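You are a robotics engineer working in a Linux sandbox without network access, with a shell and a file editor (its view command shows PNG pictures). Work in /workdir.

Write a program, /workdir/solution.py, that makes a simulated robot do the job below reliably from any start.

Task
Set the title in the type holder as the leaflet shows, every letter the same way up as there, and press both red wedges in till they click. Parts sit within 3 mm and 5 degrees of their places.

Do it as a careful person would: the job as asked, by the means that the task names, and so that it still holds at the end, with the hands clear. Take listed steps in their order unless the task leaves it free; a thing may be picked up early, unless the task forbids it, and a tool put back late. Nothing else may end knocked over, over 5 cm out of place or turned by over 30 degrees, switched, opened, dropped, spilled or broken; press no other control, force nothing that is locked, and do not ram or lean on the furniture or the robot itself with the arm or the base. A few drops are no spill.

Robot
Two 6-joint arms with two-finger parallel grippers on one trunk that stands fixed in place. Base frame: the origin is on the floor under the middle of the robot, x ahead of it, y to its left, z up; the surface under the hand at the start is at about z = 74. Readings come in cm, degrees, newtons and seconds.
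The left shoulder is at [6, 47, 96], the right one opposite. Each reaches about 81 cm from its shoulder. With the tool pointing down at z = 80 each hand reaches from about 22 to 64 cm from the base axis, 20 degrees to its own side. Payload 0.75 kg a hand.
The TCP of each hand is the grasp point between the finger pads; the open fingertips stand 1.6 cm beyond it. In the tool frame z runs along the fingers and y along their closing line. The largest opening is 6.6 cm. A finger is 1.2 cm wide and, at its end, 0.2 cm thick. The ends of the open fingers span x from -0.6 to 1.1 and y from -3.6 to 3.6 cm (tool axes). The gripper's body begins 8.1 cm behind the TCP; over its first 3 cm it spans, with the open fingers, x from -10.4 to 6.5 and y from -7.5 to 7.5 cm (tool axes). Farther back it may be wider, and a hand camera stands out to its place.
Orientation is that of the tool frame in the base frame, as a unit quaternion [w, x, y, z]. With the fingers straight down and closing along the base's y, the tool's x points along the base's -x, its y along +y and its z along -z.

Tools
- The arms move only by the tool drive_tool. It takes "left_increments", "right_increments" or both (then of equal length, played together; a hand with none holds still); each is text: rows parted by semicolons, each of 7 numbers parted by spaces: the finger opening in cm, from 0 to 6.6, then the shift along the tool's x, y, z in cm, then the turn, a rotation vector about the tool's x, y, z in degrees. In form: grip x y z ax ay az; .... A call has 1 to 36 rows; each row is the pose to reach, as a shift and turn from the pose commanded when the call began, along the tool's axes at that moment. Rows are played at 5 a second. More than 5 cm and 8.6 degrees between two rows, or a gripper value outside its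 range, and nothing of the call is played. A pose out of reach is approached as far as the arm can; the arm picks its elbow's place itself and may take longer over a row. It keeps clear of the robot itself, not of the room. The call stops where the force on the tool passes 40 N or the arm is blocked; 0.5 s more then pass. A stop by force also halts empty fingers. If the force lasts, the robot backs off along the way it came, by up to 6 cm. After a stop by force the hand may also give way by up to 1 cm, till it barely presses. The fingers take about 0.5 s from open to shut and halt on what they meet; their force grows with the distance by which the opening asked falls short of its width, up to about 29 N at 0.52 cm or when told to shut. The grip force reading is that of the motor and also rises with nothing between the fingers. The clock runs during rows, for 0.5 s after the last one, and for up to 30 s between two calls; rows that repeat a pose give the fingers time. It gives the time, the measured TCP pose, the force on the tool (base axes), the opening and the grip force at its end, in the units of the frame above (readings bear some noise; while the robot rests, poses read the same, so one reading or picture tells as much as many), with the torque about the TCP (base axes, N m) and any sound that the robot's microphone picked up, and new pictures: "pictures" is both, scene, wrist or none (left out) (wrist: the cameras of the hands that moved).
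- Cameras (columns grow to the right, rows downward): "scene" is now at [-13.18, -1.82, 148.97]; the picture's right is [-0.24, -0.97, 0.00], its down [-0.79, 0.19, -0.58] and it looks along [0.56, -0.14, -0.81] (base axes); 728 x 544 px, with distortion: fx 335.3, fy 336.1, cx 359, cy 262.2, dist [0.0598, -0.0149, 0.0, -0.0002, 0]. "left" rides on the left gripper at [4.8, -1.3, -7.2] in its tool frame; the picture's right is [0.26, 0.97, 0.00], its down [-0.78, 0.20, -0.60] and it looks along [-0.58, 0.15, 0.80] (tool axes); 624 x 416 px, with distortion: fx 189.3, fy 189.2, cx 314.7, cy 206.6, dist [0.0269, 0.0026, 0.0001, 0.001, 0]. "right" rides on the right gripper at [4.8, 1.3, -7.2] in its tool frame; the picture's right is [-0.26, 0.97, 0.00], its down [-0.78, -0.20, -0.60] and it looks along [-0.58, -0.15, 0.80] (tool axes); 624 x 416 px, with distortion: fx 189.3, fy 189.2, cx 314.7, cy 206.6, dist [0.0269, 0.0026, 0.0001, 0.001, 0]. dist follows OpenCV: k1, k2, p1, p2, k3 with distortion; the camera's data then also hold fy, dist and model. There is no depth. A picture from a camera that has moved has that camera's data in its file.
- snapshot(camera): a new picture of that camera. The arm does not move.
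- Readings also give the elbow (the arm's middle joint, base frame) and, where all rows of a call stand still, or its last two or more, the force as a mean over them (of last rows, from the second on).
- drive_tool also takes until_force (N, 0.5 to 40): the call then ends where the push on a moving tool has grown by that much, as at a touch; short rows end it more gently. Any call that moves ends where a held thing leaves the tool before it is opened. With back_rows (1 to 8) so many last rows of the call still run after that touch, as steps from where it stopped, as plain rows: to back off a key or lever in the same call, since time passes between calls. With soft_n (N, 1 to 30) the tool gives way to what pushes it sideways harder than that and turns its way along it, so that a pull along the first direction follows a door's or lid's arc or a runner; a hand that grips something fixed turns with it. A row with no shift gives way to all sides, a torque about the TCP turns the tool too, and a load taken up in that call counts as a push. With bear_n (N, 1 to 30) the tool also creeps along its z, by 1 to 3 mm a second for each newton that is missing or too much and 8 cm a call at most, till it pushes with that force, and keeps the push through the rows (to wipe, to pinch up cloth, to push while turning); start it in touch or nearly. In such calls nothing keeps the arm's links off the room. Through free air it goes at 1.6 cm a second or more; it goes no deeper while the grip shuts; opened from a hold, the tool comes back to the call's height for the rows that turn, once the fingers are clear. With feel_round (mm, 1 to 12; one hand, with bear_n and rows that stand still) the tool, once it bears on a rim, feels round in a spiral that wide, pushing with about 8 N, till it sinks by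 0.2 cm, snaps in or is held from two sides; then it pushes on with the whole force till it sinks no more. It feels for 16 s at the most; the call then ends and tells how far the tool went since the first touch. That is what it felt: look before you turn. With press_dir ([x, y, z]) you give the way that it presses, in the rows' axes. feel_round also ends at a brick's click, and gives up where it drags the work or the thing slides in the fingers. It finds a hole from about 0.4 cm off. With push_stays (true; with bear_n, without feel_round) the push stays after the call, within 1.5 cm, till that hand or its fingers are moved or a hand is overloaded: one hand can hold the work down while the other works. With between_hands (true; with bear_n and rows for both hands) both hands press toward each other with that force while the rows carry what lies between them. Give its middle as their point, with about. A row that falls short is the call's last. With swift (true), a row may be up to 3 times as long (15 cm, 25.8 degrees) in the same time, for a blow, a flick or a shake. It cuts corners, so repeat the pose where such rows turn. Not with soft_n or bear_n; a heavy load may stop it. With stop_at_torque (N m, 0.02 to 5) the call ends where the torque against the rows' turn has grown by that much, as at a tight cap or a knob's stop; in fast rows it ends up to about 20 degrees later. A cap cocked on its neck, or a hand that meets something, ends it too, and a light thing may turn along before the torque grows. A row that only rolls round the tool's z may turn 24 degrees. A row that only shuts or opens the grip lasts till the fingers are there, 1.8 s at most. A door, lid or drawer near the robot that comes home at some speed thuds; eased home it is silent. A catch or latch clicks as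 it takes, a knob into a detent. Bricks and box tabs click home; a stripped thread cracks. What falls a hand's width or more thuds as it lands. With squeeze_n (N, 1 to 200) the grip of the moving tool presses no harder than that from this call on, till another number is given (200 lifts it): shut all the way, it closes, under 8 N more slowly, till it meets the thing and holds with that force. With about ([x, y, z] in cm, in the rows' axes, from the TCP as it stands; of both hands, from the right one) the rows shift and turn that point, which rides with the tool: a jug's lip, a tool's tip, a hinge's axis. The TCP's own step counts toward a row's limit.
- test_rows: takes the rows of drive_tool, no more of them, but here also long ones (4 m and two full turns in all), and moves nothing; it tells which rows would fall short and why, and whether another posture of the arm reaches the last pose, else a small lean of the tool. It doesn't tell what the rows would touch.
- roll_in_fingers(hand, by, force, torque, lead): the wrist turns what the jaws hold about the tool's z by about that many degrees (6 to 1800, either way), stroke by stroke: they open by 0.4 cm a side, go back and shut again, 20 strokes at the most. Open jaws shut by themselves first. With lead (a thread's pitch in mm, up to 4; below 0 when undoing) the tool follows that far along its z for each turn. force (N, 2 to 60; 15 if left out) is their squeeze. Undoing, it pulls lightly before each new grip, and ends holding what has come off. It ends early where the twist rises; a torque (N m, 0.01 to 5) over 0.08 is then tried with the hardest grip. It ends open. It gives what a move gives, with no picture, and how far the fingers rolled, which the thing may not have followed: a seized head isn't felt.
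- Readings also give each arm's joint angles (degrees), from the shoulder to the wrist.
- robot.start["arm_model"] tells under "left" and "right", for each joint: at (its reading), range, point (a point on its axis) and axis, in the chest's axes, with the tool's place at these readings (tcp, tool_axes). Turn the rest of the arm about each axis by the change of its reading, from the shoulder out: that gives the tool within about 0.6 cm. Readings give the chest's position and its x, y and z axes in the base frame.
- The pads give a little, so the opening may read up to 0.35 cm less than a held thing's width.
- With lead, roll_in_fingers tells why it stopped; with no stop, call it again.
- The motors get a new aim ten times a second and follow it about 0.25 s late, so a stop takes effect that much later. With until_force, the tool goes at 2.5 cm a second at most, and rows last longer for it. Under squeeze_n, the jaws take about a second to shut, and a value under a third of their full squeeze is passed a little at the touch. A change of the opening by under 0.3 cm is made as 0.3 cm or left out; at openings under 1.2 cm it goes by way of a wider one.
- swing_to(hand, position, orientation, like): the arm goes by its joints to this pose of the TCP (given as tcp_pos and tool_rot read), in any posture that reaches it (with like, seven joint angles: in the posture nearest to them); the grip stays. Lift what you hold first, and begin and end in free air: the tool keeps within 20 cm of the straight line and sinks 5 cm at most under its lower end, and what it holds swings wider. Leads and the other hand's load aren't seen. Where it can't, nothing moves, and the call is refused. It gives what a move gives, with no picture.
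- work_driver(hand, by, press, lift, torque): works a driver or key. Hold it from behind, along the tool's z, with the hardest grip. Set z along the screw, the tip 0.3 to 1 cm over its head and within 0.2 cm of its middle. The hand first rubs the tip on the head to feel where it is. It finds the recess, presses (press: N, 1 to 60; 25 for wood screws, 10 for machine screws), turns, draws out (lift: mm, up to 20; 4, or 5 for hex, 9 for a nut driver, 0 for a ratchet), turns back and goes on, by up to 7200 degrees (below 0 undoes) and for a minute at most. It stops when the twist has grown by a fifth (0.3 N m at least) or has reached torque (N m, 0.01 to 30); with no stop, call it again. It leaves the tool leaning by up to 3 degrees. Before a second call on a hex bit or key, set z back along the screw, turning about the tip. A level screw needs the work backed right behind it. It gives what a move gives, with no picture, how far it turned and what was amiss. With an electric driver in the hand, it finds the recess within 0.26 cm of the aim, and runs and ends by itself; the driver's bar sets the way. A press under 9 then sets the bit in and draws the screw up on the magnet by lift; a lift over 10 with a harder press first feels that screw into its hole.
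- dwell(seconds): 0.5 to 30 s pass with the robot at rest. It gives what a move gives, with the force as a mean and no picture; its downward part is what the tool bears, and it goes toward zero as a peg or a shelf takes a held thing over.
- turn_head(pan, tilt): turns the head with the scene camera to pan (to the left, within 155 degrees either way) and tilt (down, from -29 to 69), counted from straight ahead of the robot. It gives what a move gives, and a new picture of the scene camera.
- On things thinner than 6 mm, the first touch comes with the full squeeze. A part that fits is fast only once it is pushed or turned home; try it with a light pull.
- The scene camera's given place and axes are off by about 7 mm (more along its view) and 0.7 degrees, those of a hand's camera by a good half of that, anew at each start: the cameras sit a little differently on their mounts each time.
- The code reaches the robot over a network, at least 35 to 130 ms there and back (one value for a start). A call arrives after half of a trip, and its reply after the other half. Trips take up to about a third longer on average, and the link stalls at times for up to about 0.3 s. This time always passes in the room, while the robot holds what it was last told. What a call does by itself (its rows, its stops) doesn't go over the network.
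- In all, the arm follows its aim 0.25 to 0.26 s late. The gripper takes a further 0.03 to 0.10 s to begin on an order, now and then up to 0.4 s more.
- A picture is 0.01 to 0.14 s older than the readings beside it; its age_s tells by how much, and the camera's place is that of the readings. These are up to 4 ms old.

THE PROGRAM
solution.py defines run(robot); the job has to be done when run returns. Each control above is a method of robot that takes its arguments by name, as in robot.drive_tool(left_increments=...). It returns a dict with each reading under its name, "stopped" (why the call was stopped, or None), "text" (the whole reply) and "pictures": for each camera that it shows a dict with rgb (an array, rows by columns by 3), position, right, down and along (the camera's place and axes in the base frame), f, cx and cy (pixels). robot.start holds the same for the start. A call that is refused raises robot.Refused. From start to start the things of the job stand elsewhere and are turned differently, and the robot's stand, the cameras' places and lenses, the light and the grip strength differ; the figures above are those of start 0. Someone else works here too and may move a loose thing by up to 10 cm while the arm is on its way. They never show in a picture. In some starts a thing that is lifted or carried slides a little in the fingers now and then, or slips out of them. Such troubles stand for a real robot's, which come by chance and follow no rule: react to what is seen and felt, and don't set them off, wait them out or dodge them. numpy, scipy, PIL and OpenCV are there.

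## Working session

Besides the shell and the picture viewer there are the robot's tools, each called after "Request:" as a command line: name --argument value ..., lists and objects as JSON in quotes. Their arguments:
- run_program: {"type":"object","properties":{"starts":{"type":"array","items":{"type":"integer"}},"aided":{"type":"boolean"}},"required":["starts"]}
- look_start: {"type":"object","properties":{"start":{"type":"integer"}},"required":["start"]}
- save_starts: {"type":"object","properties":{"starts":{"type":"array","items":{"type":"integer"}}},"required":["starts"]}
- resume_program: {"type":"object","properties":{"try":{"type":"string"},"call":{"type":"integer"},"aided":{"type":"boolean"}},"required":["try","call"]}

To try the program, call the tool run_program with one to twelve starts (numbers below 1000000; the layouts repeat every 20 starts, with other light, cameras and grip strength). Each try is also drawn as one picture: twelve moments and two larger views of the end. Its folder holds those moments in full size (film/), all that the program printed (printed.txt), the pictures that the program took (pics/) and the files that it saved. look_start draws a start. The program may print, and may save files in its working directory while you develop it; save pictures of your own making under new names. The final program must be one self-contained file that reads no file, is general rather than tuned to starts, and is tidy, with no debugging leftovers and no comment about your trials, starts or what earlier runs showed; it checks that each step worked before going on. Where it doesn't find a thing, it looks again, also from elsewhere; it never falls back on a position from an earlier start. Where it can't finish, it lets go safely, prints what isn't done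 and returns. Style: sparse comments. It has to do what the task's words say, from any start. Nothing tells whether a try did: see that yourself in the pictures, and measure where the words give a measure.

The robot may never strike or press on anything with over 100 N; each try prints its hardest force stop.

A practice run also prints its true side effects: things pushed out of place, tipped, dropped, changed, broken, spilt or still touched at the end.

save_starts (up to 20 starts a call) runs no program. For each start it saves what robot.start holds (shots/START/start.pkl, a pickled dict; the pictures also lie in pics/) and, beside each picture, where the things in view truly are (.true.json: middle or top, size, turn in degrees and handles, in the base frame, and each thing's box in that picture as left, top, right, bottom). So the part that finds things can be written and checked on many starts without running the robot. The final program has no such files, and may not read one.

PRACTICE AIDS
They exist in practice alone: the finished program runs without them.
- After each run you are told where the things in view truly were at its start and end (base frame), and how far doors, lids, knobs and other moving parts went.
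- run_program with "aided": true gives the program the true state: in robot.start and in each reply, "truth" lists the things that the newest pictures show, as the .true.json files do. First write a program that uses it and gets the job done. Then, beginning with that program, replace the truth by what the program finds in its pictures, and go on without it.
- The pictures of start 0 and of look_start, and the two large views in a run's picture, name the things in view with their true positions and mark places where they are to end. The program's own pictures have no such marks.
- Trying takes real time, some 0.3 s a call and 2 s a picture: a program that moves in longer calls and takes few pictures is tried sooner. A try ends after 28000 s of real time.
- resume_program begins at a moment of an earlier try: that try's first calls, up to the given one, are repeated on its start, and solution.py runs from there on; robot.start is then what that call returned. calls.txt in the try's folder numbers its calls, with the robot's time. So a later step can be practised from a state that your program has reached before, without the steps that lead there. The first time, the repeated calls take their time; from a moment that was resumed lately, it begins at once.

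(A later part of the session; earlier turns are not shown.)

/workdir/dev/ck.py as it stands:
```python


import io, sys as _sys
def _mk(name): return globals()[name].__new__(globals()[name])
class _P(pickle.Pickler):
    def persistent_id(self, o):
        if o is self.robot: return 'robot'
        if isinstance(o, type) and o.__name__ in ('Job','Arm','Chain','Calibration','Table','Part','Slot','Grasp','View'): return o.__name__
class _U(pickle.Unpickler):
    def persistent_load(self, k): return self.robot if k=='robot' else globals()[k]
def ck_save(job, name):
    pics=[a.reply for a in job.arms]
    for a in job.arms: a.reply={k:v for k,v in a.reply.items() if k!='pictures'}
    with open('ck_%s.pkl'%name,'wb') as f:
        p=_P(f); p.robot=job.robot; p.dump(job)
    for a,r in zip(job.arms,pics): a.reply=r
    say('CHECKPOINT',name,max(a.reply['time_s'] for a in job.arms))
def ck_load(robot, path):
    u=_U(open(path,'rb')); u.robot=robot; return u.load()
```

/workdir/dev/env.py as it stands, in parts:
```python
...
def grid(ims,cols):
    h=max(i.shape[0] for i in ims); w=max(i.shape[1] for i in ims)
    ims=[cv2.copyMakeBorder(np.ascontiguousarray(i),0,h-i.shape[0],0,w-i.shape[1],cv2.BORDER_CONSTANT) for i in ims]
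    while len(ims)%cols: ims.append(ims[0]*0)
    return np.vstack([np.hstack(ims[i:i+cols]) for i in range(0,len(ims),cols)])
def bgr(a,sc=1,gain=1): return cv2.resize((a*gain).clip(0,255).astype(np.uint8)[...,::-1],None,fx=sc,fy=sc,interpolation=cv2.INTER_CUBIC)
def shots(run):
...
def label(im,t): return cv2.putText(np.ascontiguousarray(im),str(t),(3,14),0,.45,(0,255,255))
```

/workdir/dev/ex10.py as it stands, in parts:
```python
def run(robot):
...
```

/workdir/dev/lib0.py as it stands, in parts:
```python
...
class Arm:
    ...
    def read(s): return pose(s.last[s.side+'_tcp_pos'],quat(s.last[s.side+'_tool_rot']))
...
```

```bash
cd /workdir; for s in 1 2 4 5 6 7; do echo "== $s"; grep -n '!!\|TROUBLE\|LOOSE' runs/012_start$s/log.txt | cut -c1-230; done; echo; for s in 2 7; do grep -B4 -A1 '!!' runs/012_start$s/log.txt | cut -c1-160; done
```

```text
== 1
41:LOOSE 14 [M(-5.3 -18.7 0.83 0 q0.82), P(-5.5 -24.7 0.72 -2 q0.86), O(-0.2 -24.9 0.82 91 q0.89), T(-0.0 -18.8 0.90 1 q0.81), wedge(10.4 -25.2 0.86 -2 q0.94), M(5.1 -25.0 0.71 4 q0.83), C(5.3 -19.0 0.97 87 q0.77), spacer(-19.5 19
127:   !! 211.3 [] stopped in row 7 (right hand): the held thing left the tool; the commanded pose is now the measured one []
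128:TROUBLE dropped at [-7.13 -3.12  5.6 ] insert C
345:   !! 495.1 ['heard: snap'] None []
414:   !! 582.5 [] stopped in row 7 (left hand): the held thing left the tool; the commanded pose is now the measured one []
415:TROUBLE dropped at [-2.85 17.83  5.36] pick E
== 2
33:   !! 75.8 [] None ["left hand out of reach, approached as far as the arm can: row 17 (row 17: the arm would meet the robot's body; short by 2.0 cm and 6.0 degrees)"]
37:    job.prepare(); say('LOOSE',len(job.loose),job.loose); ck_save(job,'prep')
== 4
45:LOOSE 14 [P(-17.4 -17.4 0.74 -28 q0.84), M(-14.6 -12.1 0.65 -26 q0.81), O(-12.7 -19.7 0.64 64 q0.86), M(-7.9 -22.3 0.55 -23 q0.88), T(-9.8 -14.5 0.79 -24 q0.80), C(-5.1 -17.0 0.81 60 q0.83), wedge(-3.1 -24.6 0.79 -28 q0.91), sp
166:   !! 244.4 [] stopped in row 7 (right hand): the held thing left the tool; the commanded pose is now the measured one []
167:TROUBLE dropped at [-11.84   5.02   3.99] pick K
223:TROUBLE not picked
252:TROUBLE not picked
259:TROUBLE not picked
273:TROUBLE not picked
283:TROUBLE not picked
290:TROUBLE not picked
== 5
45:LOOSE 14 [O(-8.0 -19.6 0.67 68 q0.89), M(-10.7 -12.0 0.78 -21 q0.79), P(-13.0 -17.5 0.75 -23 q0.75), T(-5.8 -13.9 0.92 -19 q0.79), C(-0.8 -15.9 0.95 65 q0.78), wedge(1.9 -23.4 0.76 -22 q0.91), M(-3.1 -21.4 0.73 -17 q0.80), spac
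58:   !! 102.8 [] stopped in row 14 (right hand): the held thing left the tool; the commanded pose is now the measured one []
59:TROUBLE dropped at [ 2.25 -5.26  5.74] insert P
70:   !! 117.3 [] stopped in row 8 (right hand): the held thing left the tool; the commanded pose is now the measured one []
71:TROUBLE dropped at [ 0.44 -6.65  5.43] pick P
== 6
41:LOOSE 14 [M(-3.9 -17.5 0.68 18 q0.81), P(-2.3 -23.3 0.72 15 q0.87), O(2.8 -21.7 0.73 107 q0.88), T(1.1 -15.9 0.78 19 q0.79), wedge(12.9 -18.6 0.87 15 q0.93), M(7.9 -20.0 0.67 21 q0.85), C(6.2 -14.3 0.90 105 q0.75), spacer(-9.1 
270:   !! 385.6 ['heard: snap'] None []
433:TROUBLE not picked
467:TROUBLE not picked
476:TROUBLE not picked
483:TROUBLE not picked
492:TROUBLE not picked
501:TROUBLE not picked
508:TROUBLE not picked
515:TROUBLE not picked
522:TROUBLE not picked
529:TROUBLE not picked
538:TROUBLE not picked
545:TROUBLE not picked
552:TROUBLE not picked
== 7
31:   !! 70.1 [] None ['left hand out of reach, approached as far as the arm can: row 11 (row 11: joint 2 at its end (1 is at the shoulder); short by 0.7 cm and 2.0 degrees)']
35:    job.prepare(); say('LOOSE',len(job.loose),job.loose); ck_save(job,'prep')

   mv l t67 [-4.  5. 10.] err [0.25 0.12 0.06] 0.5 F [-7.9, 5.9, -0.1] g 6.57
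  holder [ 0.04 -0.22  0.05  0.27 -0.05 -0.22] 0.78 2.1
   mv l t71 [-3.  6.  9.] err [-0.17  0.1  -0.08] 0.5 F [5.4, -4.3, -1.4] g 6.57
  holder [ 0.03  0.08 -0.13 -0.23  0.36  0.07] 0.77 1.9
   !! 75.8 [] None ["left hand out of reach, approached as far as the arm can: row 17 (row 17: the arm would meet the robot's body; short by 2.0 cm and 6.0 degr
   mv l t76 [-7.  7.  9.] err [-26.16   6.95   0.35] 64.1 F [2.3, -4.0, -1.8] g 6.57
  seen [wedge(1.7 -18.8 0.82 9 q0.94), M(-3.5 -19.7 0.58 14 q0.78), T(-9.8 -14.6 0.74 12 q0.65), C(-4.5 -13.8 0.82 98 q0.72)]
   mv r t61 [-15. -30.  17.] err [-0.03  0.04  0.26] 0.4 F [3.0, 1.5, -0.8] g 6.59
   mv l t67 [-3.  9. 14.] err [0.41 0.02 0.66] 0.8 F [-4.3, 3.7, 0.3] g 6.55
first look 0.71 0.59 [-0.48 -0.72  0.8  -2.89  7.62  3.13]
   !! 70.1 [] None ['left hand out of reach, approached as far as the arm can: row 11 (row 11: joint 2 at its end (1 is at the shoulder); short by 0.7 cm and 2.
   mv l t70 [-6.74  7.08  9.11] err [-0.91  0.93 -2.95] 4.9 F [-4.0, 3.4, 0.7] g 6.55
```

```bash
cd /workdir; echo "== 1"; tail -75 runs/012_start1/log.txt | grep -v 'creep\|^   mv' | head -44 | cut -c1-150; echo "== 4"; sed -n '205,310p' runs/012_start4/log.txt | grep -v 'creep\|^   mv' | cut -c1-170
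```

```text
== 1
  gripped 2.09 33.6 [-0.03 -0.04 -0.07]
  held [-0.1  -0.1  -0.1  -0.5  -0.14 -0.1 ] vs nominal [-0.1  -0.03 -0.04 -0.5  -0.14 -0.1 ] 0.75
  held [-0.01  0.02  0.18 -0.11 -0.23  0.29] vs nominal [-0.11 -0.01  0.14 -0.61 -0.37  0.19] 0.91
  down at [0.32 0.12 0.07]
  seen [wedge(-11.6 -4.8 -0.04 -0 q0.86)]
PLAN 0.3 wedge(-11.6 -4.8 -0.04 -0 q0.86) <left wedge yaw 90 lean 30> None 0
  seen [wedge(-11.5 -4.6 0.08 1 q0.83)]
  gripped 2.09 33.3 [-0.11  0.03 -0.3 ]
  held [ 0.03  0.06  0.15  0.34  0.1  -0.11] vs nominal [ 0.03 -0.08  0.49  0.34  0.1  -0.11] 0.93
  held [0.08 0.08 0.28 1.16 0.16 0.9 ] vs nominal [ 0.11 -0.    0.77  1.5   0.26  0.78] 0.55
  holder [-0.1  -0.09  0.44 -0.2  -0.17  0.24] 0.38 9.3
  enter [ 0.11 -0.    0.8 ]
  enter [ 0.13 -0.    0.79]
  enter [ 0.14 -0.01  0.78]
  held [-0.    0.04  0.28 -0.03 -0.15 -0.07] vs nominal [0.1  0.03 1.06 1.47 0.11 0.71] 0.60
  holder [-0.03 -0.05  0.25  0.06 -0.06  0.39] 0.43 5.8
  enter [0.13 0.   1.05]
  enter [ 0.15 -0.    1.04]
  enter [ 0.15 -0.02  1.03]
  held [0.07 0.12 0.6  1.25 0.12 0.39] vs nominal [0.17 0.14 1.66 2.72 0.23 1.1 ] 0.41
  holder [-0.01 -0.01  0.22 -0.03  0.01  0.46] 0.39 5.4
  enter [-0.   -0.07  1.03]
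  enter [ 0.   -0.06  1.02]
  enter [ 0.01 -0.11  1.  ]
  held [ 0.1   0.12  0.56  1.    0.08 -0.06] vs nominal [0.2  0.14 1.62 2.47 0.2  0.65] 0.39
  holder [-0.13 -0.07  0.45 -0.09 -0.33 -0.  ] 0.34 9.5
  enter [ 0.28 -0.08  1.04]
  enter [ 0.28 -0.09  1.04]
  enter [ 0.31 -0.09  1.04]
Traceback (most recent call last):
  File "solution.py", line 1369, in run
    job.fill(slot); ck_save(job,'s%d'%n)
    ~~~~~~~~^^^^^^
  File "solution.py", line 1336, in fill
    return self.insert(grasp, slot, turn)
           ~~~~~~~~~~~^^^^^^^^^^^^^^^^^^^
  File "solution.py", line 1297, in insert
    raise Trouble('the %s does not go into its place' % slot.kind)
<run_path>.Trouble: the wedge does not go into its place

== 4
  held [-0.07  0.14 -0.26 -0.52 -0.23 -0.28] vs nominal [-0.07 -0.01 -0.23 -0.52 -0.23 -0.28] 0.93
  held [ 0.01 -0.03  0.01 -0.53 -0.09  0.1 ] vs nominal [-0.07 -0.04 -0.22 -1.05 -0.32 -0.18] 0.98
  down at [ 0.06 -0.12 -0.45]
  seen [E(-11.9 4.8 -0.20 -0 q0.75)]
PLAN 0.3 E(-11.9 4.8 -0.20 -0 q0.75) <right E yaw -90 lean 30> None 0
  seen []
TROUBLE not picked
  seen []
PLAN 3.6 E(5.1 23.2 0.66 8 q0.92) <left E yaw 90 lean 24> (array([-12.,   5.]), 0) 0
  seen [E(4.9 23.4 0.59 8 q0.88)]
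  gripped 2.45 33.2 [-0.2   0.05 -0.19]
  held [-0.07 -0.02 -0.05 -0.31 -0.22  0.36] vs nominal [-0.07 -0.07  0.06 -0.31 -0.22  0.36] 0.97
  held [-0.01 -0.03 -0.   -0.71  0.04  0.  ] vs nominal [-0.07 -0.1   0.05 -1.02 -0.18  0.37] 0.97
  down at [ 0.06  0.12 -0.46]
  seen [E(-11.8 5.0 -0.22 1 q0.74)]
PLAN 0.3 E(-11.8 5.0 -0.22 1 q0.74) <right E yaw -90 lean 30> None 0
  seen []
TROUBLE not picked
  seen [E(-11.9 5.1 -0.09 1 q0.70)]
PLAN 0.3 E(-11.9 5.1 -0.09 1 q0.70) <right E yaw -90 lean 30> None 0
  seen []
TROUBLE not picked
  seen []
  seen []
  seen [E(-11.9 4.9 -0.09 1 q0.60)]
PLAN 0.3 E(-11.9 4.9 -0.09 1 q0.60) <right E yaw -90 lean 30> None 0
PLAN 0.3 E(-11.9 4.9 -0.09 1 q0.60) <right E yaw -90 lean 30> None 0
  seen []
TROUBLE not picked
  seen []
  seen [E(-11.9 5.1 -0.09 1 q0.70)]
PLAN 0.3 E(-11.9 5.1 -0.09 1 q0.70) <right E yaw -90 lean 30> None 0
PLAN 0.3 E(-11.9 5.1 -0.09 1 q0.70) <right E yaw -90 lean 30> None 0
  seen []
TROUBLE not picked
  seen [E(-11.9 5.1 -0.07 1 q0.72)]
PLAN 0.3 E(-11.9 5.1 -0.07 1 q0.72) <right E yaw -90 lean 30> None 0
  seen []
TROUBLE not picked
  seen []
  seen []
  seen [E(-11.9 4.8 -0.09 0 q0.59)]
PLAN 0.3 E(-11.9 4.8 -0.09 0 q0.59) <right E yaw -90 lean 30> None 0
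PLAN 0.3 E(-11.9 4.8 -0.09 0 q0.59) <right E yaw -90 lean 30> None 0
  seen [E(-11.8 5.1 -0.13 0 q0.75)]
  gripped 2.45 32.2 [ 0.12  0.07 -0.03]
  held [-0.04 -0.03 -0.18 -0.87 -0.21  0.59] vs nominal [-0.04 -0.09 -0.15 -0.87 -0.21  0.59] 0.96
```

```bash
cd /workdir; python3 - <<'E'
exec(open('dev/env.py').read())
ims=[]
def add(run,sel):
    S=shots(run)
    for i in sel(S): ims.append(label(bgr(S[i].img[110:310,190:440],1.0,1.2),'%s %d %s'%(run[-1],i,S[i].tag)))
add('012_start1',lambda S:range(len(S)-5,len(S)))
add('012_start4',lambda S:[i for i,v in enumerate(S) if v.tag in('pick E','put E','insert E')][3:13])
add('012_start6',lambda S:[i for i,v in enumerate(S) if v.tag=='insert spacer'][:3]+[i for i,v in enumerate(S) if v.tag=='pick wedge'][2:4])
cv2.imwrite('v/a.png',grid(ims,5))
E
sed -n '271,300p' runs/012_start6/log.txt | cut -c1-150;  sed -n '424,434p' runs/012_start6/log.txt | cut -c1-150
```

```text
  press [-0.14 -0.09 -0.23] [ 0.2 -3.6 18.3]
  in at [-0.14  0.13 -0.23]
   mv l t390 [1.84 6.95 7.55] err [ 0.    0.17 -0.18] 0.4 F [0.3, 0.2, -1.9] g 2.88
  holder [ 0.    0.    0.06  0.87 -0.6  -0.45] 0.71 17.1
  SET wedge(2.0 5.8 1.50 0 q0.64) [-0.17  0.33  0.58  2.32  1.51  0.08]
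CHECKPOINT s6 389.6
PLAN 3.4 spacer(-4.6 14.0 0.76 86 q0.85) <left spacer yaw 90 lean 24> (array([-11.,   0.]), 90) 0
   mv l t406 [-5.42 14.08  8.44] err [0.07 0.12 0.01] 0.5 F [3.9, -2.8, -1.9] g 3.79
   mv l t408 [-5.42 14.08  6.19] err [ 0.    0.06 -0.05] 0.2 F [1.5, -1.1, 1.8] g 3.79
  seen [spacer(-4.5 13.9 0.80 87 q0.91)]
   mv l t410 [-5.39 13.94  4.73] err [ 0.15 -0.12  0.19] 0.5 F [-3.1, 4.6, 2.0] g 3.79
   creep [-0.15  0.12 -0.99] err [ 0.05 -0.17  0.04] F [-1.5  2.7  1.3]
   creep [-0.04  0.12 -0.49] err [ 0.02  0.03 -0.03] F [-2.2  3.7  1.2]
  gripped 2.42 33.4 [ 0.1  -0.03 -0.  ]
   mv l t416 [-5.29 13.91  8.08] err [ 0.   -0.1  -0.06] 0.4 F [-0.4, -0.2, -2.0] g 2.42
  held [-0.03 -0.07 -0.12 -3.99  0.28 -0.92] vs nominal [-0.03 -0.04 -0.08 -3.99  0.28 -0.92] 0.81
   mv l t418 [-11.88   0.03   8.17] err [-0.19 -0.2  -0.06] 0.5 F [-3.6, 7.0, 1.5] g 2.42
   mv l t420 [-11.88   0.03   3.97] err [0.04 0.25 0.1 ] 0.2 F [0.3, -1.2, 0.0] g 2.42
  held [-0.03  0.08 -0.47  0.44 -0.02  0.65] vs nominal [-0.06  0.01 -0.55 -3.55  0.28 -0.27] 0.91
   creep [-0.  -0.  -0.8] err [-0.09  0.15 -0.33] F [-1.9  4.5  0.7]
   creep [-0.   -0.   -0.35] err [ 0.07 -0.11  0.21] F [-2.6  2.6  3.8]
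  down at [-0.03  0.28 -0.44]
   mv l t426 [-11.85   0.33   5.56] err [ 0.    0.08 -0.26] 0.2 F [0.4, 0.1, -3.3] g 3.82
  seen [spacer(-11.1 0.3 -0.14 89 q0.86)]
PLAN 0.7 spacer(-11.1 0.3 -0.14 89 q0.86) <right spacer yaw 90 lean 30> None 180
   mv l t438 [-15.  30.  17.] err [0.05 0.11 0.04] 0.3 F [4.1, -2.7, -0.6] g 3.82
   mv r t449 [-12.01   0.36   7.43] err [ 0.1  -0.36 -0.29] 0.5 F [-0.6, -4.2, 2.4] g 3.84
   mv r t451 [-12.01   0.36   5.18] err [ 0.   -0.02 -0.04] 0.5 F [-1.8, -3.7, 0.9] g 3.84
  seen [spacer(-11.1 0.1 -0.20 89 q0.87)]
   mv r t452 [-12.04   0.08   3.62] err [-0.01  0.18  0.19] 0.5 F [-0.3, 0.8, 2.0] g 3.84
  in at [-0.06 -1.38  0.32]
   mv l t616 [-2.1   2.05  6.93] err [ 0.15 -0.11  0.11] 0.0 F [-1.3, -0.1, -2.7] g 3.17
  holder [-0.02 -0.08 -0.21 -0.72 -0.21  0.4 ] 0.15 14.4
  SET O(-2.1 1.0 0.78 -0 q0.66) [ 0.06 -1.38 -0.14 -1.22 -2.28 -0.02]
CHECKPOINT s11 615.7
PLAN 0.1 spacer(2.9 8.8 0.22 1 q0.58) <left spacer yaw 90 lean 30> None 0
   mv l t618 [2.94 9.72 7.8 ] err [ 0.46 -0.05  0.29] 1.1 F [8.3, -4.7, -1.9] g 3.77
   mv l t620 [2.94 9.72 5.55] err [ 0.01  0.02 -0.02] 0.4 F [1.8, -1.3, 1.1] g 3.77
  seen []
TROUBLE not picked
   mv l t622 [ 2.95 12.77 11.  ] err [ 0.05  0.11 -0.03] 0.3 F [6.3, -4.5, -0.4] g 6.55
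```

View /workdir/v/a.png

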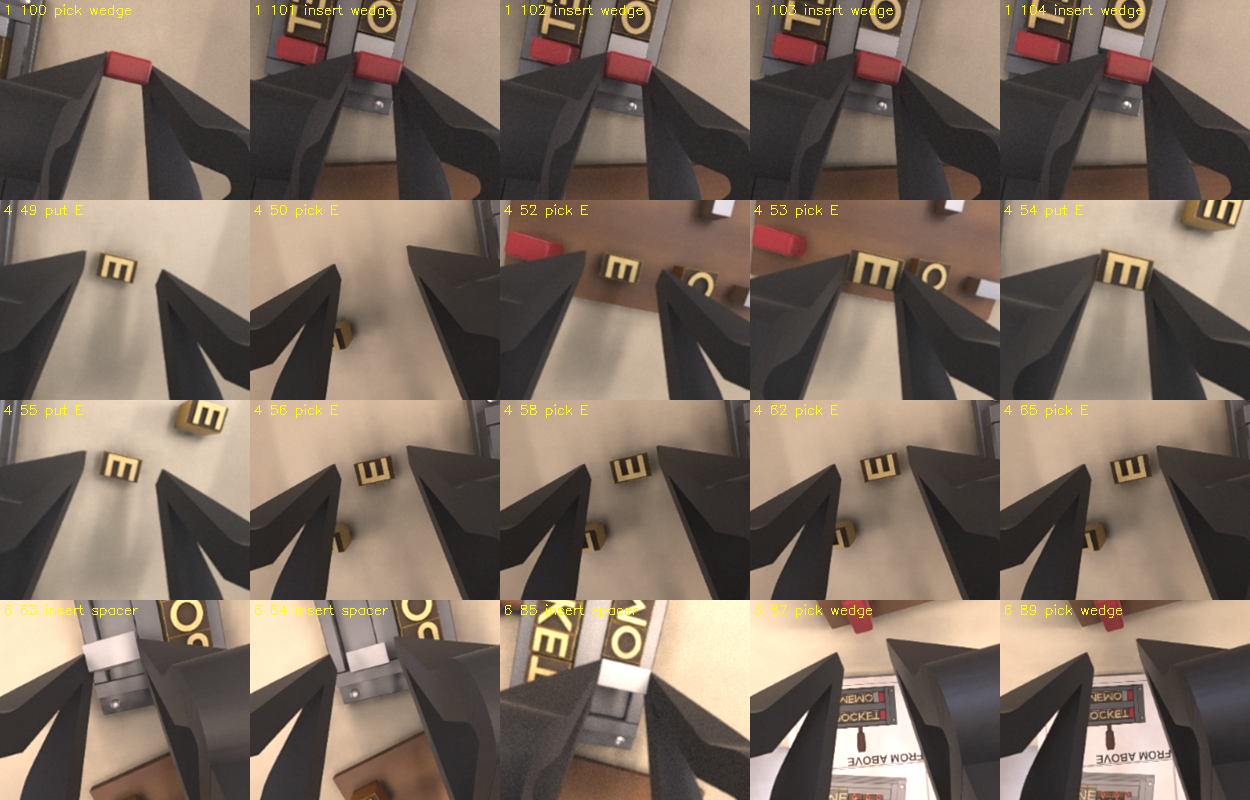

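```bash
cd /workdir; sed -n '310,330p' runs/012_start4/log.txt | grep -v creep| cut -c1-130; sed -n '301,322p' runs/012_start6/log.txt | grep -v creep| cut -c1-130; python3 - <<'E'
exec(open('dev/env.py').read())
ims=[]
def add(run,sel):
    S=shots(run)
    for i in sel(S): ims.append(label(bgr(S[i].img[90:290,190:440],1.0,1.2),'%s %d %s'%(run[-1],i,S[i].tag)))
add('012_start4',lambda S:[i for i,v in enumerate(S) if v.tag in('pick E','insert E')][-3:]+[len(S)-1])
add('012_start5',lambda S:range(21,32))
cv2.imwrite('v/a.png',grid(ims,5))
E
```

```text
   mv r t427 [2.23 1.72 8.28] err [ 0.17 -0.07 -0.08] 0.7 F [-6.0, -4.8, 0.5] g 2.45
   mv r t428 [2.23 1.72 6.6 ] err [ 0.03 -0.06 -0.06] 0.5 F [1.9, 0.4, 0.6] g 2.45
  held [-0.01 -0.   -0.06 -0.17 -0.16  0.32] vs nominal [-0.05 -0.1  -0.21 -1.04 -0.37  0.92] 0.83
  holder [-0.03 -0.04 -0.01  1.02  0.13  0.05] 0.62 18.5
   mv r t430 [2.23 1.68 5.88] err [-0.04 -0.05 -0.02] 0.5 F [2.2, 1.1, 1.3] g 2.45
  enter [0.01 0.05 0.5 ]
   mv r t434 [2.22 0.81 4.4 ] err [-0.36  0.45  0.35] 0.7 F [8.9, 8.5, -3.4] g 2.45
  down at [-0.21 -0.35  0.94]
  in at [-0.21  0.02  0.94]
   mv r t440 [2.   1.36 8.07] err [0.14 0.16 0.37] 0.7 F [2.1, 2.4, -2.6] g 3.25
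  holder [-0.04  0.01 -0.    0.77  0.25  0.24] 0.52 12.7
  SET E(2.2 2.3 0.38 -1 q0.51) [-0.04  0.11 -0.54  0.6  -1.2  -0.75]
CHECKPOINT s4 440.3
PLAN 2.8 T(-9.8 -14.5 0.79 -24 q0.80) <right T yaw -90 lean 35> None 0
   mv r t444 [-10.28 -15.44   8.42] err [-0.05  0.18 -0.02] 0.6 F [2.8, 2.4, -3.7] g 3.85
   mv r t446 [-10.28 -15.44   6.42] err [-0.3  -0.19 -0.38] 0.6 F [-0.2, -0.7, 1.5] g 3.85
  seen [T(-10.1 -14.4 0.76 -25 q0.84)]
   mv r t447 [-10.58 -15.31   4.89] err [ 0.02 -0.08 -0.02] 0.3 F [0.8, 0.4, 1.0] g 3.85
  gripped 2.42 33.3 [-0.09 -0.36 -0.2 ]
   mv r t459 [-12.13  -0.28   7.78] err [0.01 0.09 0.03] 0.2 F [0.1, 0.4, -2.6] g 2.42
  held [ 0.04 -0.07 -0.5   2.04 -0.04  1.63] vs nominal [ 0.04 -0.22 -0.3   2.04 -0.04  1.63] 0.85
   mv r t471 [-2.15 -6.47  8.27] err [0.08 0.25 0.1 ] 0.5 F [-0.6, -1.2, 1.9] g 2.42
   mv r t473 [-2.15 -6.47  6.59] err [0.03 0.04 0.21] 0.6 F [0.8, 0.4, 0.8] g 2.42
  held [ 0.02 -0.03  0.16 -1.52 -0.14 -0.29] vs nominal [ 0.07 -0.26 -0.14  0.52 -0.2   1.33] 0.90
  holder [ 0.   -0.07  0.21 -0.    0.11 -0.16] 0.56 3.5
   mv r t474 [-2.13 -6.53  5.73] err [ 0.15 -0.05  0.19] 0.4 F [-1.6, -1.0, 0.9] g 2.42
  enter [0.26 0.15 0.62]
   mv r t478 [-1.88 -7.31  4.36] err [0.21 0.04 0.29] 0.2 F [4.1, 3.1, -2.1] g 2.42
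  down at [ 0.68 -0.76  0.87]
  in at [ 0.68 -0.31  0.87]
   mv r t485 [-1.44 -7.34  7.26] err [0.12 0.01 0.18] 0.1 F [0.3, -0.4, -2.6] g 3.22
  holder [ 0.05 -0.23  0.19 -0.36 -0.   -0.14] 0.57 8.7
  SET spacer(-1.6 -5.9 1.36 -180 q0.89) [-0.57  0.17  0.44 -2.12  0.2   0.28]
CHECKPOINT s7 484.9
PLAN 1.4 M(-3.9 -17.5 0.68 18 q0.81) <right M yaw -90 lean 15> None 0
```

View /workdir/v/a.png

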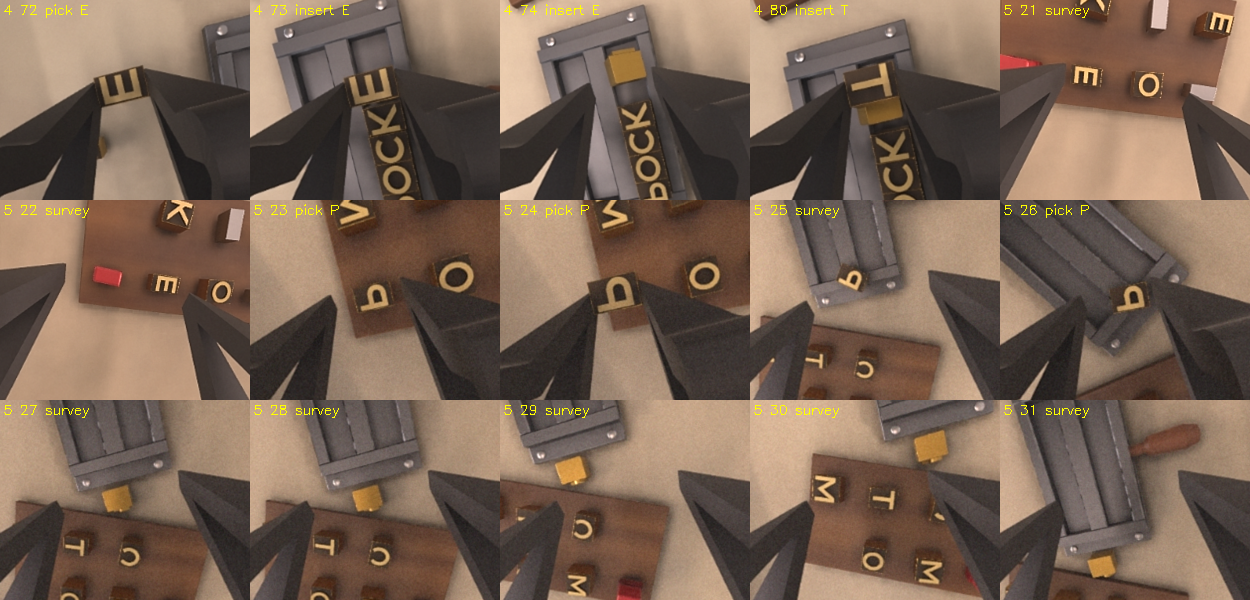

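```bash
cd /workdir && wc -l src/* && cat build.sh && cat src/a_base.py src/b_vision.py
```

```text
  139 src/a_base.py
  175 src/b_vision.py
  128 src/c_shapes.py
  306 src/d_arm.py
  112 src/e_find.py
   55 src/f_table.py
  427 src/g_job.py
 1342 total
#!/bin/bash
# build.sh [dev-run-file]: concatenates src into solution.py ; FINAL=1 strips debug lines
cd /workdir
if [ -n "$1" ]; then cat src/[a-y]_*.py dev/ck.py "$1" > solution.py; else cat src/[a-z]_*.py > solution.py; fi
if [ -n "$FINAL" ]; then sed -i '/# DBG$/d' solution.py; fi
python3 -m py_compile solution.py
"""Sets the cover title in the type holder and locks both rows with the red wedges.

Units are cm and degrees. Poses are 4 x 4 matrices, twists are (shift, rotation vector).
"""
import os, pickle, time, traceback  # DBG
import cv2
import numpy as np
from scipy import ndimage
from scipy.spatial.transform import Rotation

inv = np.linalg.inv
norm = np.linalg.norm
UP = np.array([0.0, 0.0, 1.0])
np.set_printoptions(suppress=True, linewidth=200, precision=2); cv2.setNumThreads(1)  # DBG
def say(*a): print(*a, file=open('log.txt', 'a'))  # DBG
SHOTS = []  # DBG


# ---------------------------------------------------------------- geometry

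def pose(shift=(0, 0, 0), turn=(0, 0, 0)):
    T = np.eye(4)
    T[:3, :3] = cv2.Rodrigues(np.radians(np.array(turn, float)))[0]
    T[:3, 3] = shift
    return T


def frame(origin, axes):
    T = pose(origin)
    T[:3, :3] = Rotation.from_matrix(np.array(axes, float).T).as_matrix()
    return T


def twist(v):
    return pose(v[:3], v[3:])


def untwist(T):
    return np.r_[T[:3, 3], Rotation.from_matrix(T[:3, :3]).as_rotvec(degrees=True)]


def adjoint(T):
    A = np.zeros((6, 6))
    A[:3, :3] = A[3:, 3:] = T[:3, :3]
    A[:3, 3:] = np.radians(np.cross(T[:3, 3], T[:3, :3].T).T)
    return A


def apply(T, points):
    return np.asarray(points, float) @ T[:3, :3].T + T[:3, 3]


def flat(x, y, z, yaw):
    return pose((x, y, z), (0, 0, yaw))


def yaw_of(T):
    return np.degrees(np.arctan2(T[1, 0] - T[0, 1], T[0, 0] + T[1, 1]))


def tilt_of(T):
    return np.degrees(np.arccos(np.clip(T[2, 2], -1, 1)))


def lifted(T, height):
    return pose((0, 0, height)) @ T


def spread(*sigmas):
    return np.diag(np.square(np.array(sigmas, float)))


def ease(rows):
    """Fractions of a move with a soft start and end, none longer than 1 / rows."""
    s = np.linspace(0, 1, int(np.ceil(1.4 * rows + 1e-3)) + 1)[1:]
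    return s - 0.06 * np.sin(2 * np.pi * s)


def hand_pose(position, yaw, lean):
    """Fingers down, closing along y at yaw 0; the wrist leans toward +x by lean."""
    return pose(position, (0, 0, yaw)) @ pose(turn=(0, 180 + lean, 0))


class Chain:
    """Nominal kinematics of one arm, over its six real joints."""
    JOINTS = [0, 1, 3, 4, 5, 6]

    def __init__(self, start, side):
        model = start['arm_model'][side]
        chest = np.array(start['chest position'], float)
        self.zero, self.limits, points, axes = (
            np.array(model[key], float)[self.JOINTS] for key in ('at', 'range', 'point', 'axis'))
        self.points = points + chest
        self.axes = axes / norm(axes, axis=1, keepdims=True)
        self.tool = frame(model['tcp'] + chest, model['tool_axes'])
        self.shoulder = self.points[1]
        self.hand_length = norm(self.tool[:3, 3] - self.points[4])
        out = self.points[4] - self.shoulder
        self.heading = np.degrees(np.arctan2(out[1], out[0])) - self.zero[0]

    def forward(self, q):
        """Tool pose and the Jacobian in base axes."""
        T, axes, points = np.eye(4), [], []
        for axis, point, angle in zip(self.axes, self.points, q - self.zero):
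            axes.append(T[:3, :3] @ axis)
            points.append(T[:3, :3] @ point + T[:3, 3])
            step = pose(turn=axis * angle)
            step[:3, 3] = point - step[:3, :3] @ point
            T = T @ step
        T = T @ self.tool
        return T, np.vstack([np.radians(np.cross(axes, T[:3, 3] - np.array(points))).T, np.transpose(axes)])

    def wrist(self, T):
        return T[:3, 3] - self.hand_length * T[:3, 2] - self.shoulder

    def inverse(self, T, q=None):
        """Joint angles nearest to the pose, and how far they miss it."""
        if q is None:
            out = self.wrist(T)
            q = np.array([np.degrees(np.arctan2(out[1], out[0])) - self.heading, 35, 70, 0, 60, 0])
            q[5] = untwist(inv(self.forward(q)[0]) @ T)[5]
            q, miss = self.inverse(T, q)
            return (q + 180) % 360 - 180, miss
        q = np.array(q, float)
        for _ in range(40):
            now, J = self.forward(q)
            error = np.r_[T[:3, 3] - now[:3, 3], untwist(T @ inv(now))[3:]]
            if norm(error) < 1e-3:
                break
            step = np.linalg.solve(J.T @ J + 1e-5 * np.eye(6), J.T @ error)
            q += step * min(1, 20 / np.abs(step).max())
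            q[2] = max(q[2], 16)
        return q, norm(error)

    def levers(self, q):
        """Torque of a weight at the tool about each joint, on a 30 cm scale."""
        return -np.degrees(self.forward(q)[1][2]) / 30


# ---------------------------------------------------------------- pictures

def blur(a, sigma):
    return cv2.GaussianBlur(a, (0, 0), sigma).reshape(a.shape[0], a.shape[1], -1)


class View:
    """An undistorted picture; free marks the pixels that show the scene."""

    def __init__(self, picture):
        self.K = np.array([[picture['f'], 0, picture['cx']],
                           [0, picture.get('fy', picture['f']), picture['cy']], [0, 0, 1.0]])
        h, w = picture['rgb'].shape[:2]
        dist = np.array(picture.get('dist', np.zeros(5)), float)
        u, v = cv2.initUndistortRectifyMap(self.K, dist, None, self.K, (w, h), cv2.CV_32FC1)
        self.img = cv2.remap(picture['rgb'].astype(np.float32), u, v, cv2.INTER_CUBIC,
                             borderMode=cv2.BORDER_REPLICATE).clip(0, 255)
        self.free = ((u > 1) & (v > 1) & (u < w - 2) & (v < h - 2)).astype(np.uint8)
        self.camera = frame(picture['position'], [picture['right'], picture['down'], picture['along']])

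    def project(self, points):
        return points[:, :2] / points[:, 2:].clip(0.3) * self.K[[0, 1], [0, 1]] + self.K[:2, 2]

    def outline(self, X, points):
        uv = self.project(apply(X, points))
        return uv[cv2.convexHull(uv.astype(np.float32), returnPoints=False)[:, 0]]

    def hide(self, free, X, points, margin=2):
        polygon = [np.round(self.outline(X, points)).astype(np.int32)]
        cv2.fillPoly(free, polygon, 0)
        cv2.polylines(free, polygon, True, 0, 2 * margin + 1)

    def rectify(self, plane, half, step):
        """The plane z = 0 of a frame seen from above (rows along x), and where it is visible."""
        x, y = np.meshgrid(*(np.arange(-round(h / step), round(h / step) + 1) * step for h in half), indexing='ij')
        points = apply(inv(self.camera) @ plane, np.c_[x.ravel(), y.ravel(), 0 * x.ravel()])
        uv = self.project(points).reshape(*x.shape, 2).astype(np.float32)
        seen = cv2.remap(self.free, uv, None, cv2.INTER_NEAREST) * (points[:, 2] > 0.5).reshape(x.shape)
        return cv2.remap(self.img, uv, None, cv2.INTER_LINEAR), seen.astype(np.float32)


def in_front(polygon, near=0.6):
    if polygon[:, 2].min() >= near:
        return polygon
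    kept = []
    for a, b in zip(polygon, np.roll(polygon, -1, 0)):
        if a[2] >= near:
            kept.append(a)
        if (a[2] - near) * (b[2] - near) < 0:
            kept.append(a + (b - a) * (near - a[2]) / (b[2] - a[2]))
    return np.array(kept)


class Patch:
    """A window of a view at 1/k size, band-passed so that only edges count."""
    FINE = 4

    def __init__(self, view, free, uv, k):
        self.view, self.k = view, k
        self.low, high = (np.clip(p, 0, free.shape[::-1]).astype(int)
                          for p in (uv.min(0) - 6 * k - 2, uv.max(0) + 6 * k + 2))
        self.w, self.h = w, h = (high - self.low) // k
        self.empty = min(w, h) < 6
        if self.empty:
            return
        window = np.s_[self.low[1]:self.low[1] + h * k, self.low[0]:self.low[0] + w * k]
        self.raw, mask = (cv2.resize(a[window].astype(np.float32), (w, h), interpolation=cv2.INTER_AREA)
                          for a in (view.img, free))
        self.mask = (mask > 0.99).astype(np.float32)[..., None]
        self.inner = cv2.erode(self.mask, np.ones((3, 3), np.uint8)) > 0
        self.shares = [blur(self.mask, sigma) + 1e-6 for sigma in (0.7, 2.5)]
        self.edges = self.band(self.raw)
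        self.cell = (np.arange(h * self.FINE) // self.FINE * w)[:, None] + np.arange(w * self.FINE) // self.FINE
        u, v = np.meshgrid(*((low + k * (np.arange(n) + 0.5) - 0.5 - view.K[i, 2]) / view.K[i, i]
                             for i, (low, n) in enumerate(zip(self.low, (w, h)))))
        self.rays = np.dstack([u, v, np.ones_like(u)])

    def band(self, a):
        a = a * self.mask
        return blur(a, 0.7) / self.shares[0] - blur(a, 2.5) / self.shares[1]

    def draw(self, faces, X):
        """How much of each pixel each shade covers, and the inverse depth."""
        n = self.FINE
        labels = np.zeros((self.h * n, self.w * n), np.uint8)
        planes, shades, paint = [np.zeros(3)], {None: 0}, [0]
        eye = inv(X)[:3, 3]
        for corners, normal, shade in faces:
            if (eye - corners[0]) @ normal <= 0:
                continue
            polygon = in_front(apply(X, corners))
            if len(polygon) < 3:
                continue
            uv = (self.view.project(polygon) - self.low + 0.5) / self.k * n - 0.5
            cv2.fillPoly(labels, [np.round(uv * 16).astype(np.int32)], len(planes), 8, 4)
            normal = X[:3, :3] @ normal
            planes.append(normal / (normal @ polygon[0]))
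            paint.append(shades.setdefault(shade, len(shades)))
        self.keys = list(shades)  # DBG
        bins = self.cell * len(shades) + np.array(paint)[labels]
        cover = np.bincount(bins.ravel(), minlength=self.w * self.h * len(shades)).astype(np.float32) / n ** 2
        nearness = (np.array(planes)[labels[n // 2::n, n // 2::n]] * self.rays).sum(2).clip(0, 1)
        return (blur(cover.reshape(self.h, self.w, -1), 0.8 / self.k),
                cv2.dilate(nearness.astype(np.float32), np.ones((5, 5), np.uint8)))


def fit(view, faces, T, doubt, free=None, levels=(2, 2, 2, 2, 1, 1, 1, 1)):
    """Moves a shape from pose T (covariance doubt, in its own axes) till its drawing matches the picture.

    The colour of each shade is fitted along. Returns the pose, its information matrix and the correlation.
    """
    free = view.free if free is None else free
    corners = np.vstack([f[0] for f in faces])
    X = X0 = inv(view.camera) @ T
    trust, info, match, patch = inv(doubt), np.zeros((6, 6)), 0.0, None
    for k in levels:
        if patch is None or patch.k != k:
            patch = Patch(view, free, view.project(apply(X, corners)), k)
            weight = np.ones((patch.h, patch.w), np.float32)
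        if patch.empty:
            continue
        cover, nearness = patch.draw(faces, X)
        basis = patch.band(cover)
        use = patch.inner & (nearness > 1e-3) & (np.abs(basis).max(2) > 0.02)
        if use.sum() < 20:
            continue
        a, seen = basis[use], patch.edges[use]
        for _ in range(2):
            weighted = a.T * weight[use]
            solver = np.linalg.solve(weighted @ a + 0.02 * np.eye(a.shape[1]), weighted)
            drawn = basis @ (solver @ seen).astype(np.float32)
            rest = patch.edges - drawn
            slopes = [cv2.Sobel(drawn, -1, *d) / 8 for d in ((1, 0), (0, 1))]
            energy, misfit = (blur(e.sum(2, keepdims=True) * patch.mask, 1.5)[..., 0]
                              for e in (slopes[0] ** 2 + slopes[1] ** 2, rest ** 2))
            energy += 3
            weight = 1 / (1 + misfit / energy)
        rays, near = patch.rays[use], nearness[use][:, None]
        points, J = apply(inv(X), rays / near), 0
        for i in (0, 1):
            flow = (X[i, :3] - rays[:, i, None] * X[2, :3]) * near * view.K[i, i] / k
            J = J - slopes[i][use][:, :, None] * np.c_[flow, np.radians(np.cross(points, flow))][:, None]
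        J = J.reshape(len(a), -1)
        J = (J - a @ (solver @ J)).reshape(-1, 6)
        weighted = J.T * np.repeat((weight / energy)[use], 3) * 0.3
        info = weighted @ J
        pull = weighted @ rest[use].ravel() + trust @ untwist(inv(X) @ X0)
        fit.last = (patch, drawn, rest, solver @ seen, use, weight, energy, a, solver, J, X)  # DBG
        X = X @ twist(np.linalg.solve(info + trust + 0.3 * spread(1, 1, 1, 0.14, 0.14, 0.14), pull))
        seen, drawn = (b / np.sqrt(energy[use])[:, None] for b in (seen, drawn[use]))
        match = float((seen * drawn).sum() / (norm(seen) * norm(drawn) + 1e-9))
    return view.camera @ X, info, match


def correlate(image, seen, template):
    """Normalised correlation over the visible pixels, lowered where few are visible."""
    def slide(a, b):
        return cv2.matchTemplate(np.ascontiguousarray(a, np.float32), np.ascontiguousarray(b, np.float32), cv2.TM_CCORR)
    ones = np.ones(template.shape[:2])
    n = slide(seen, ones) + 1e-3
    both = image_var = template_var = 0
    for a, t in zip(np.moveaxis(image, 2, 0), np.moveaxis(template, 2, 0)):
        a_sum, t_sum = slide(a * seen, ones), slide(seen, t)
        both = both + slide(a * seen, t) - a_sum * t_sum / n
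        image_var = image_var + slide(a * a * seen, ones) - a_sum ** 2 / n
        template_var = template_var + slide(seen, t * t) - t_sum ** 2 / n
    return both / np.sqrt((image_var + 1e-3 * n + 1) * (template_var + 1e-3 * n + 1)) * (n / ones.size) ** 0.25


def tone(img):
    """Log brightness and warmth."""
    r, g, b = np.moveaxis(np.log(img + 8), -1, 0)
    return np.stack([g, 2 * (r - b)], -1)
```

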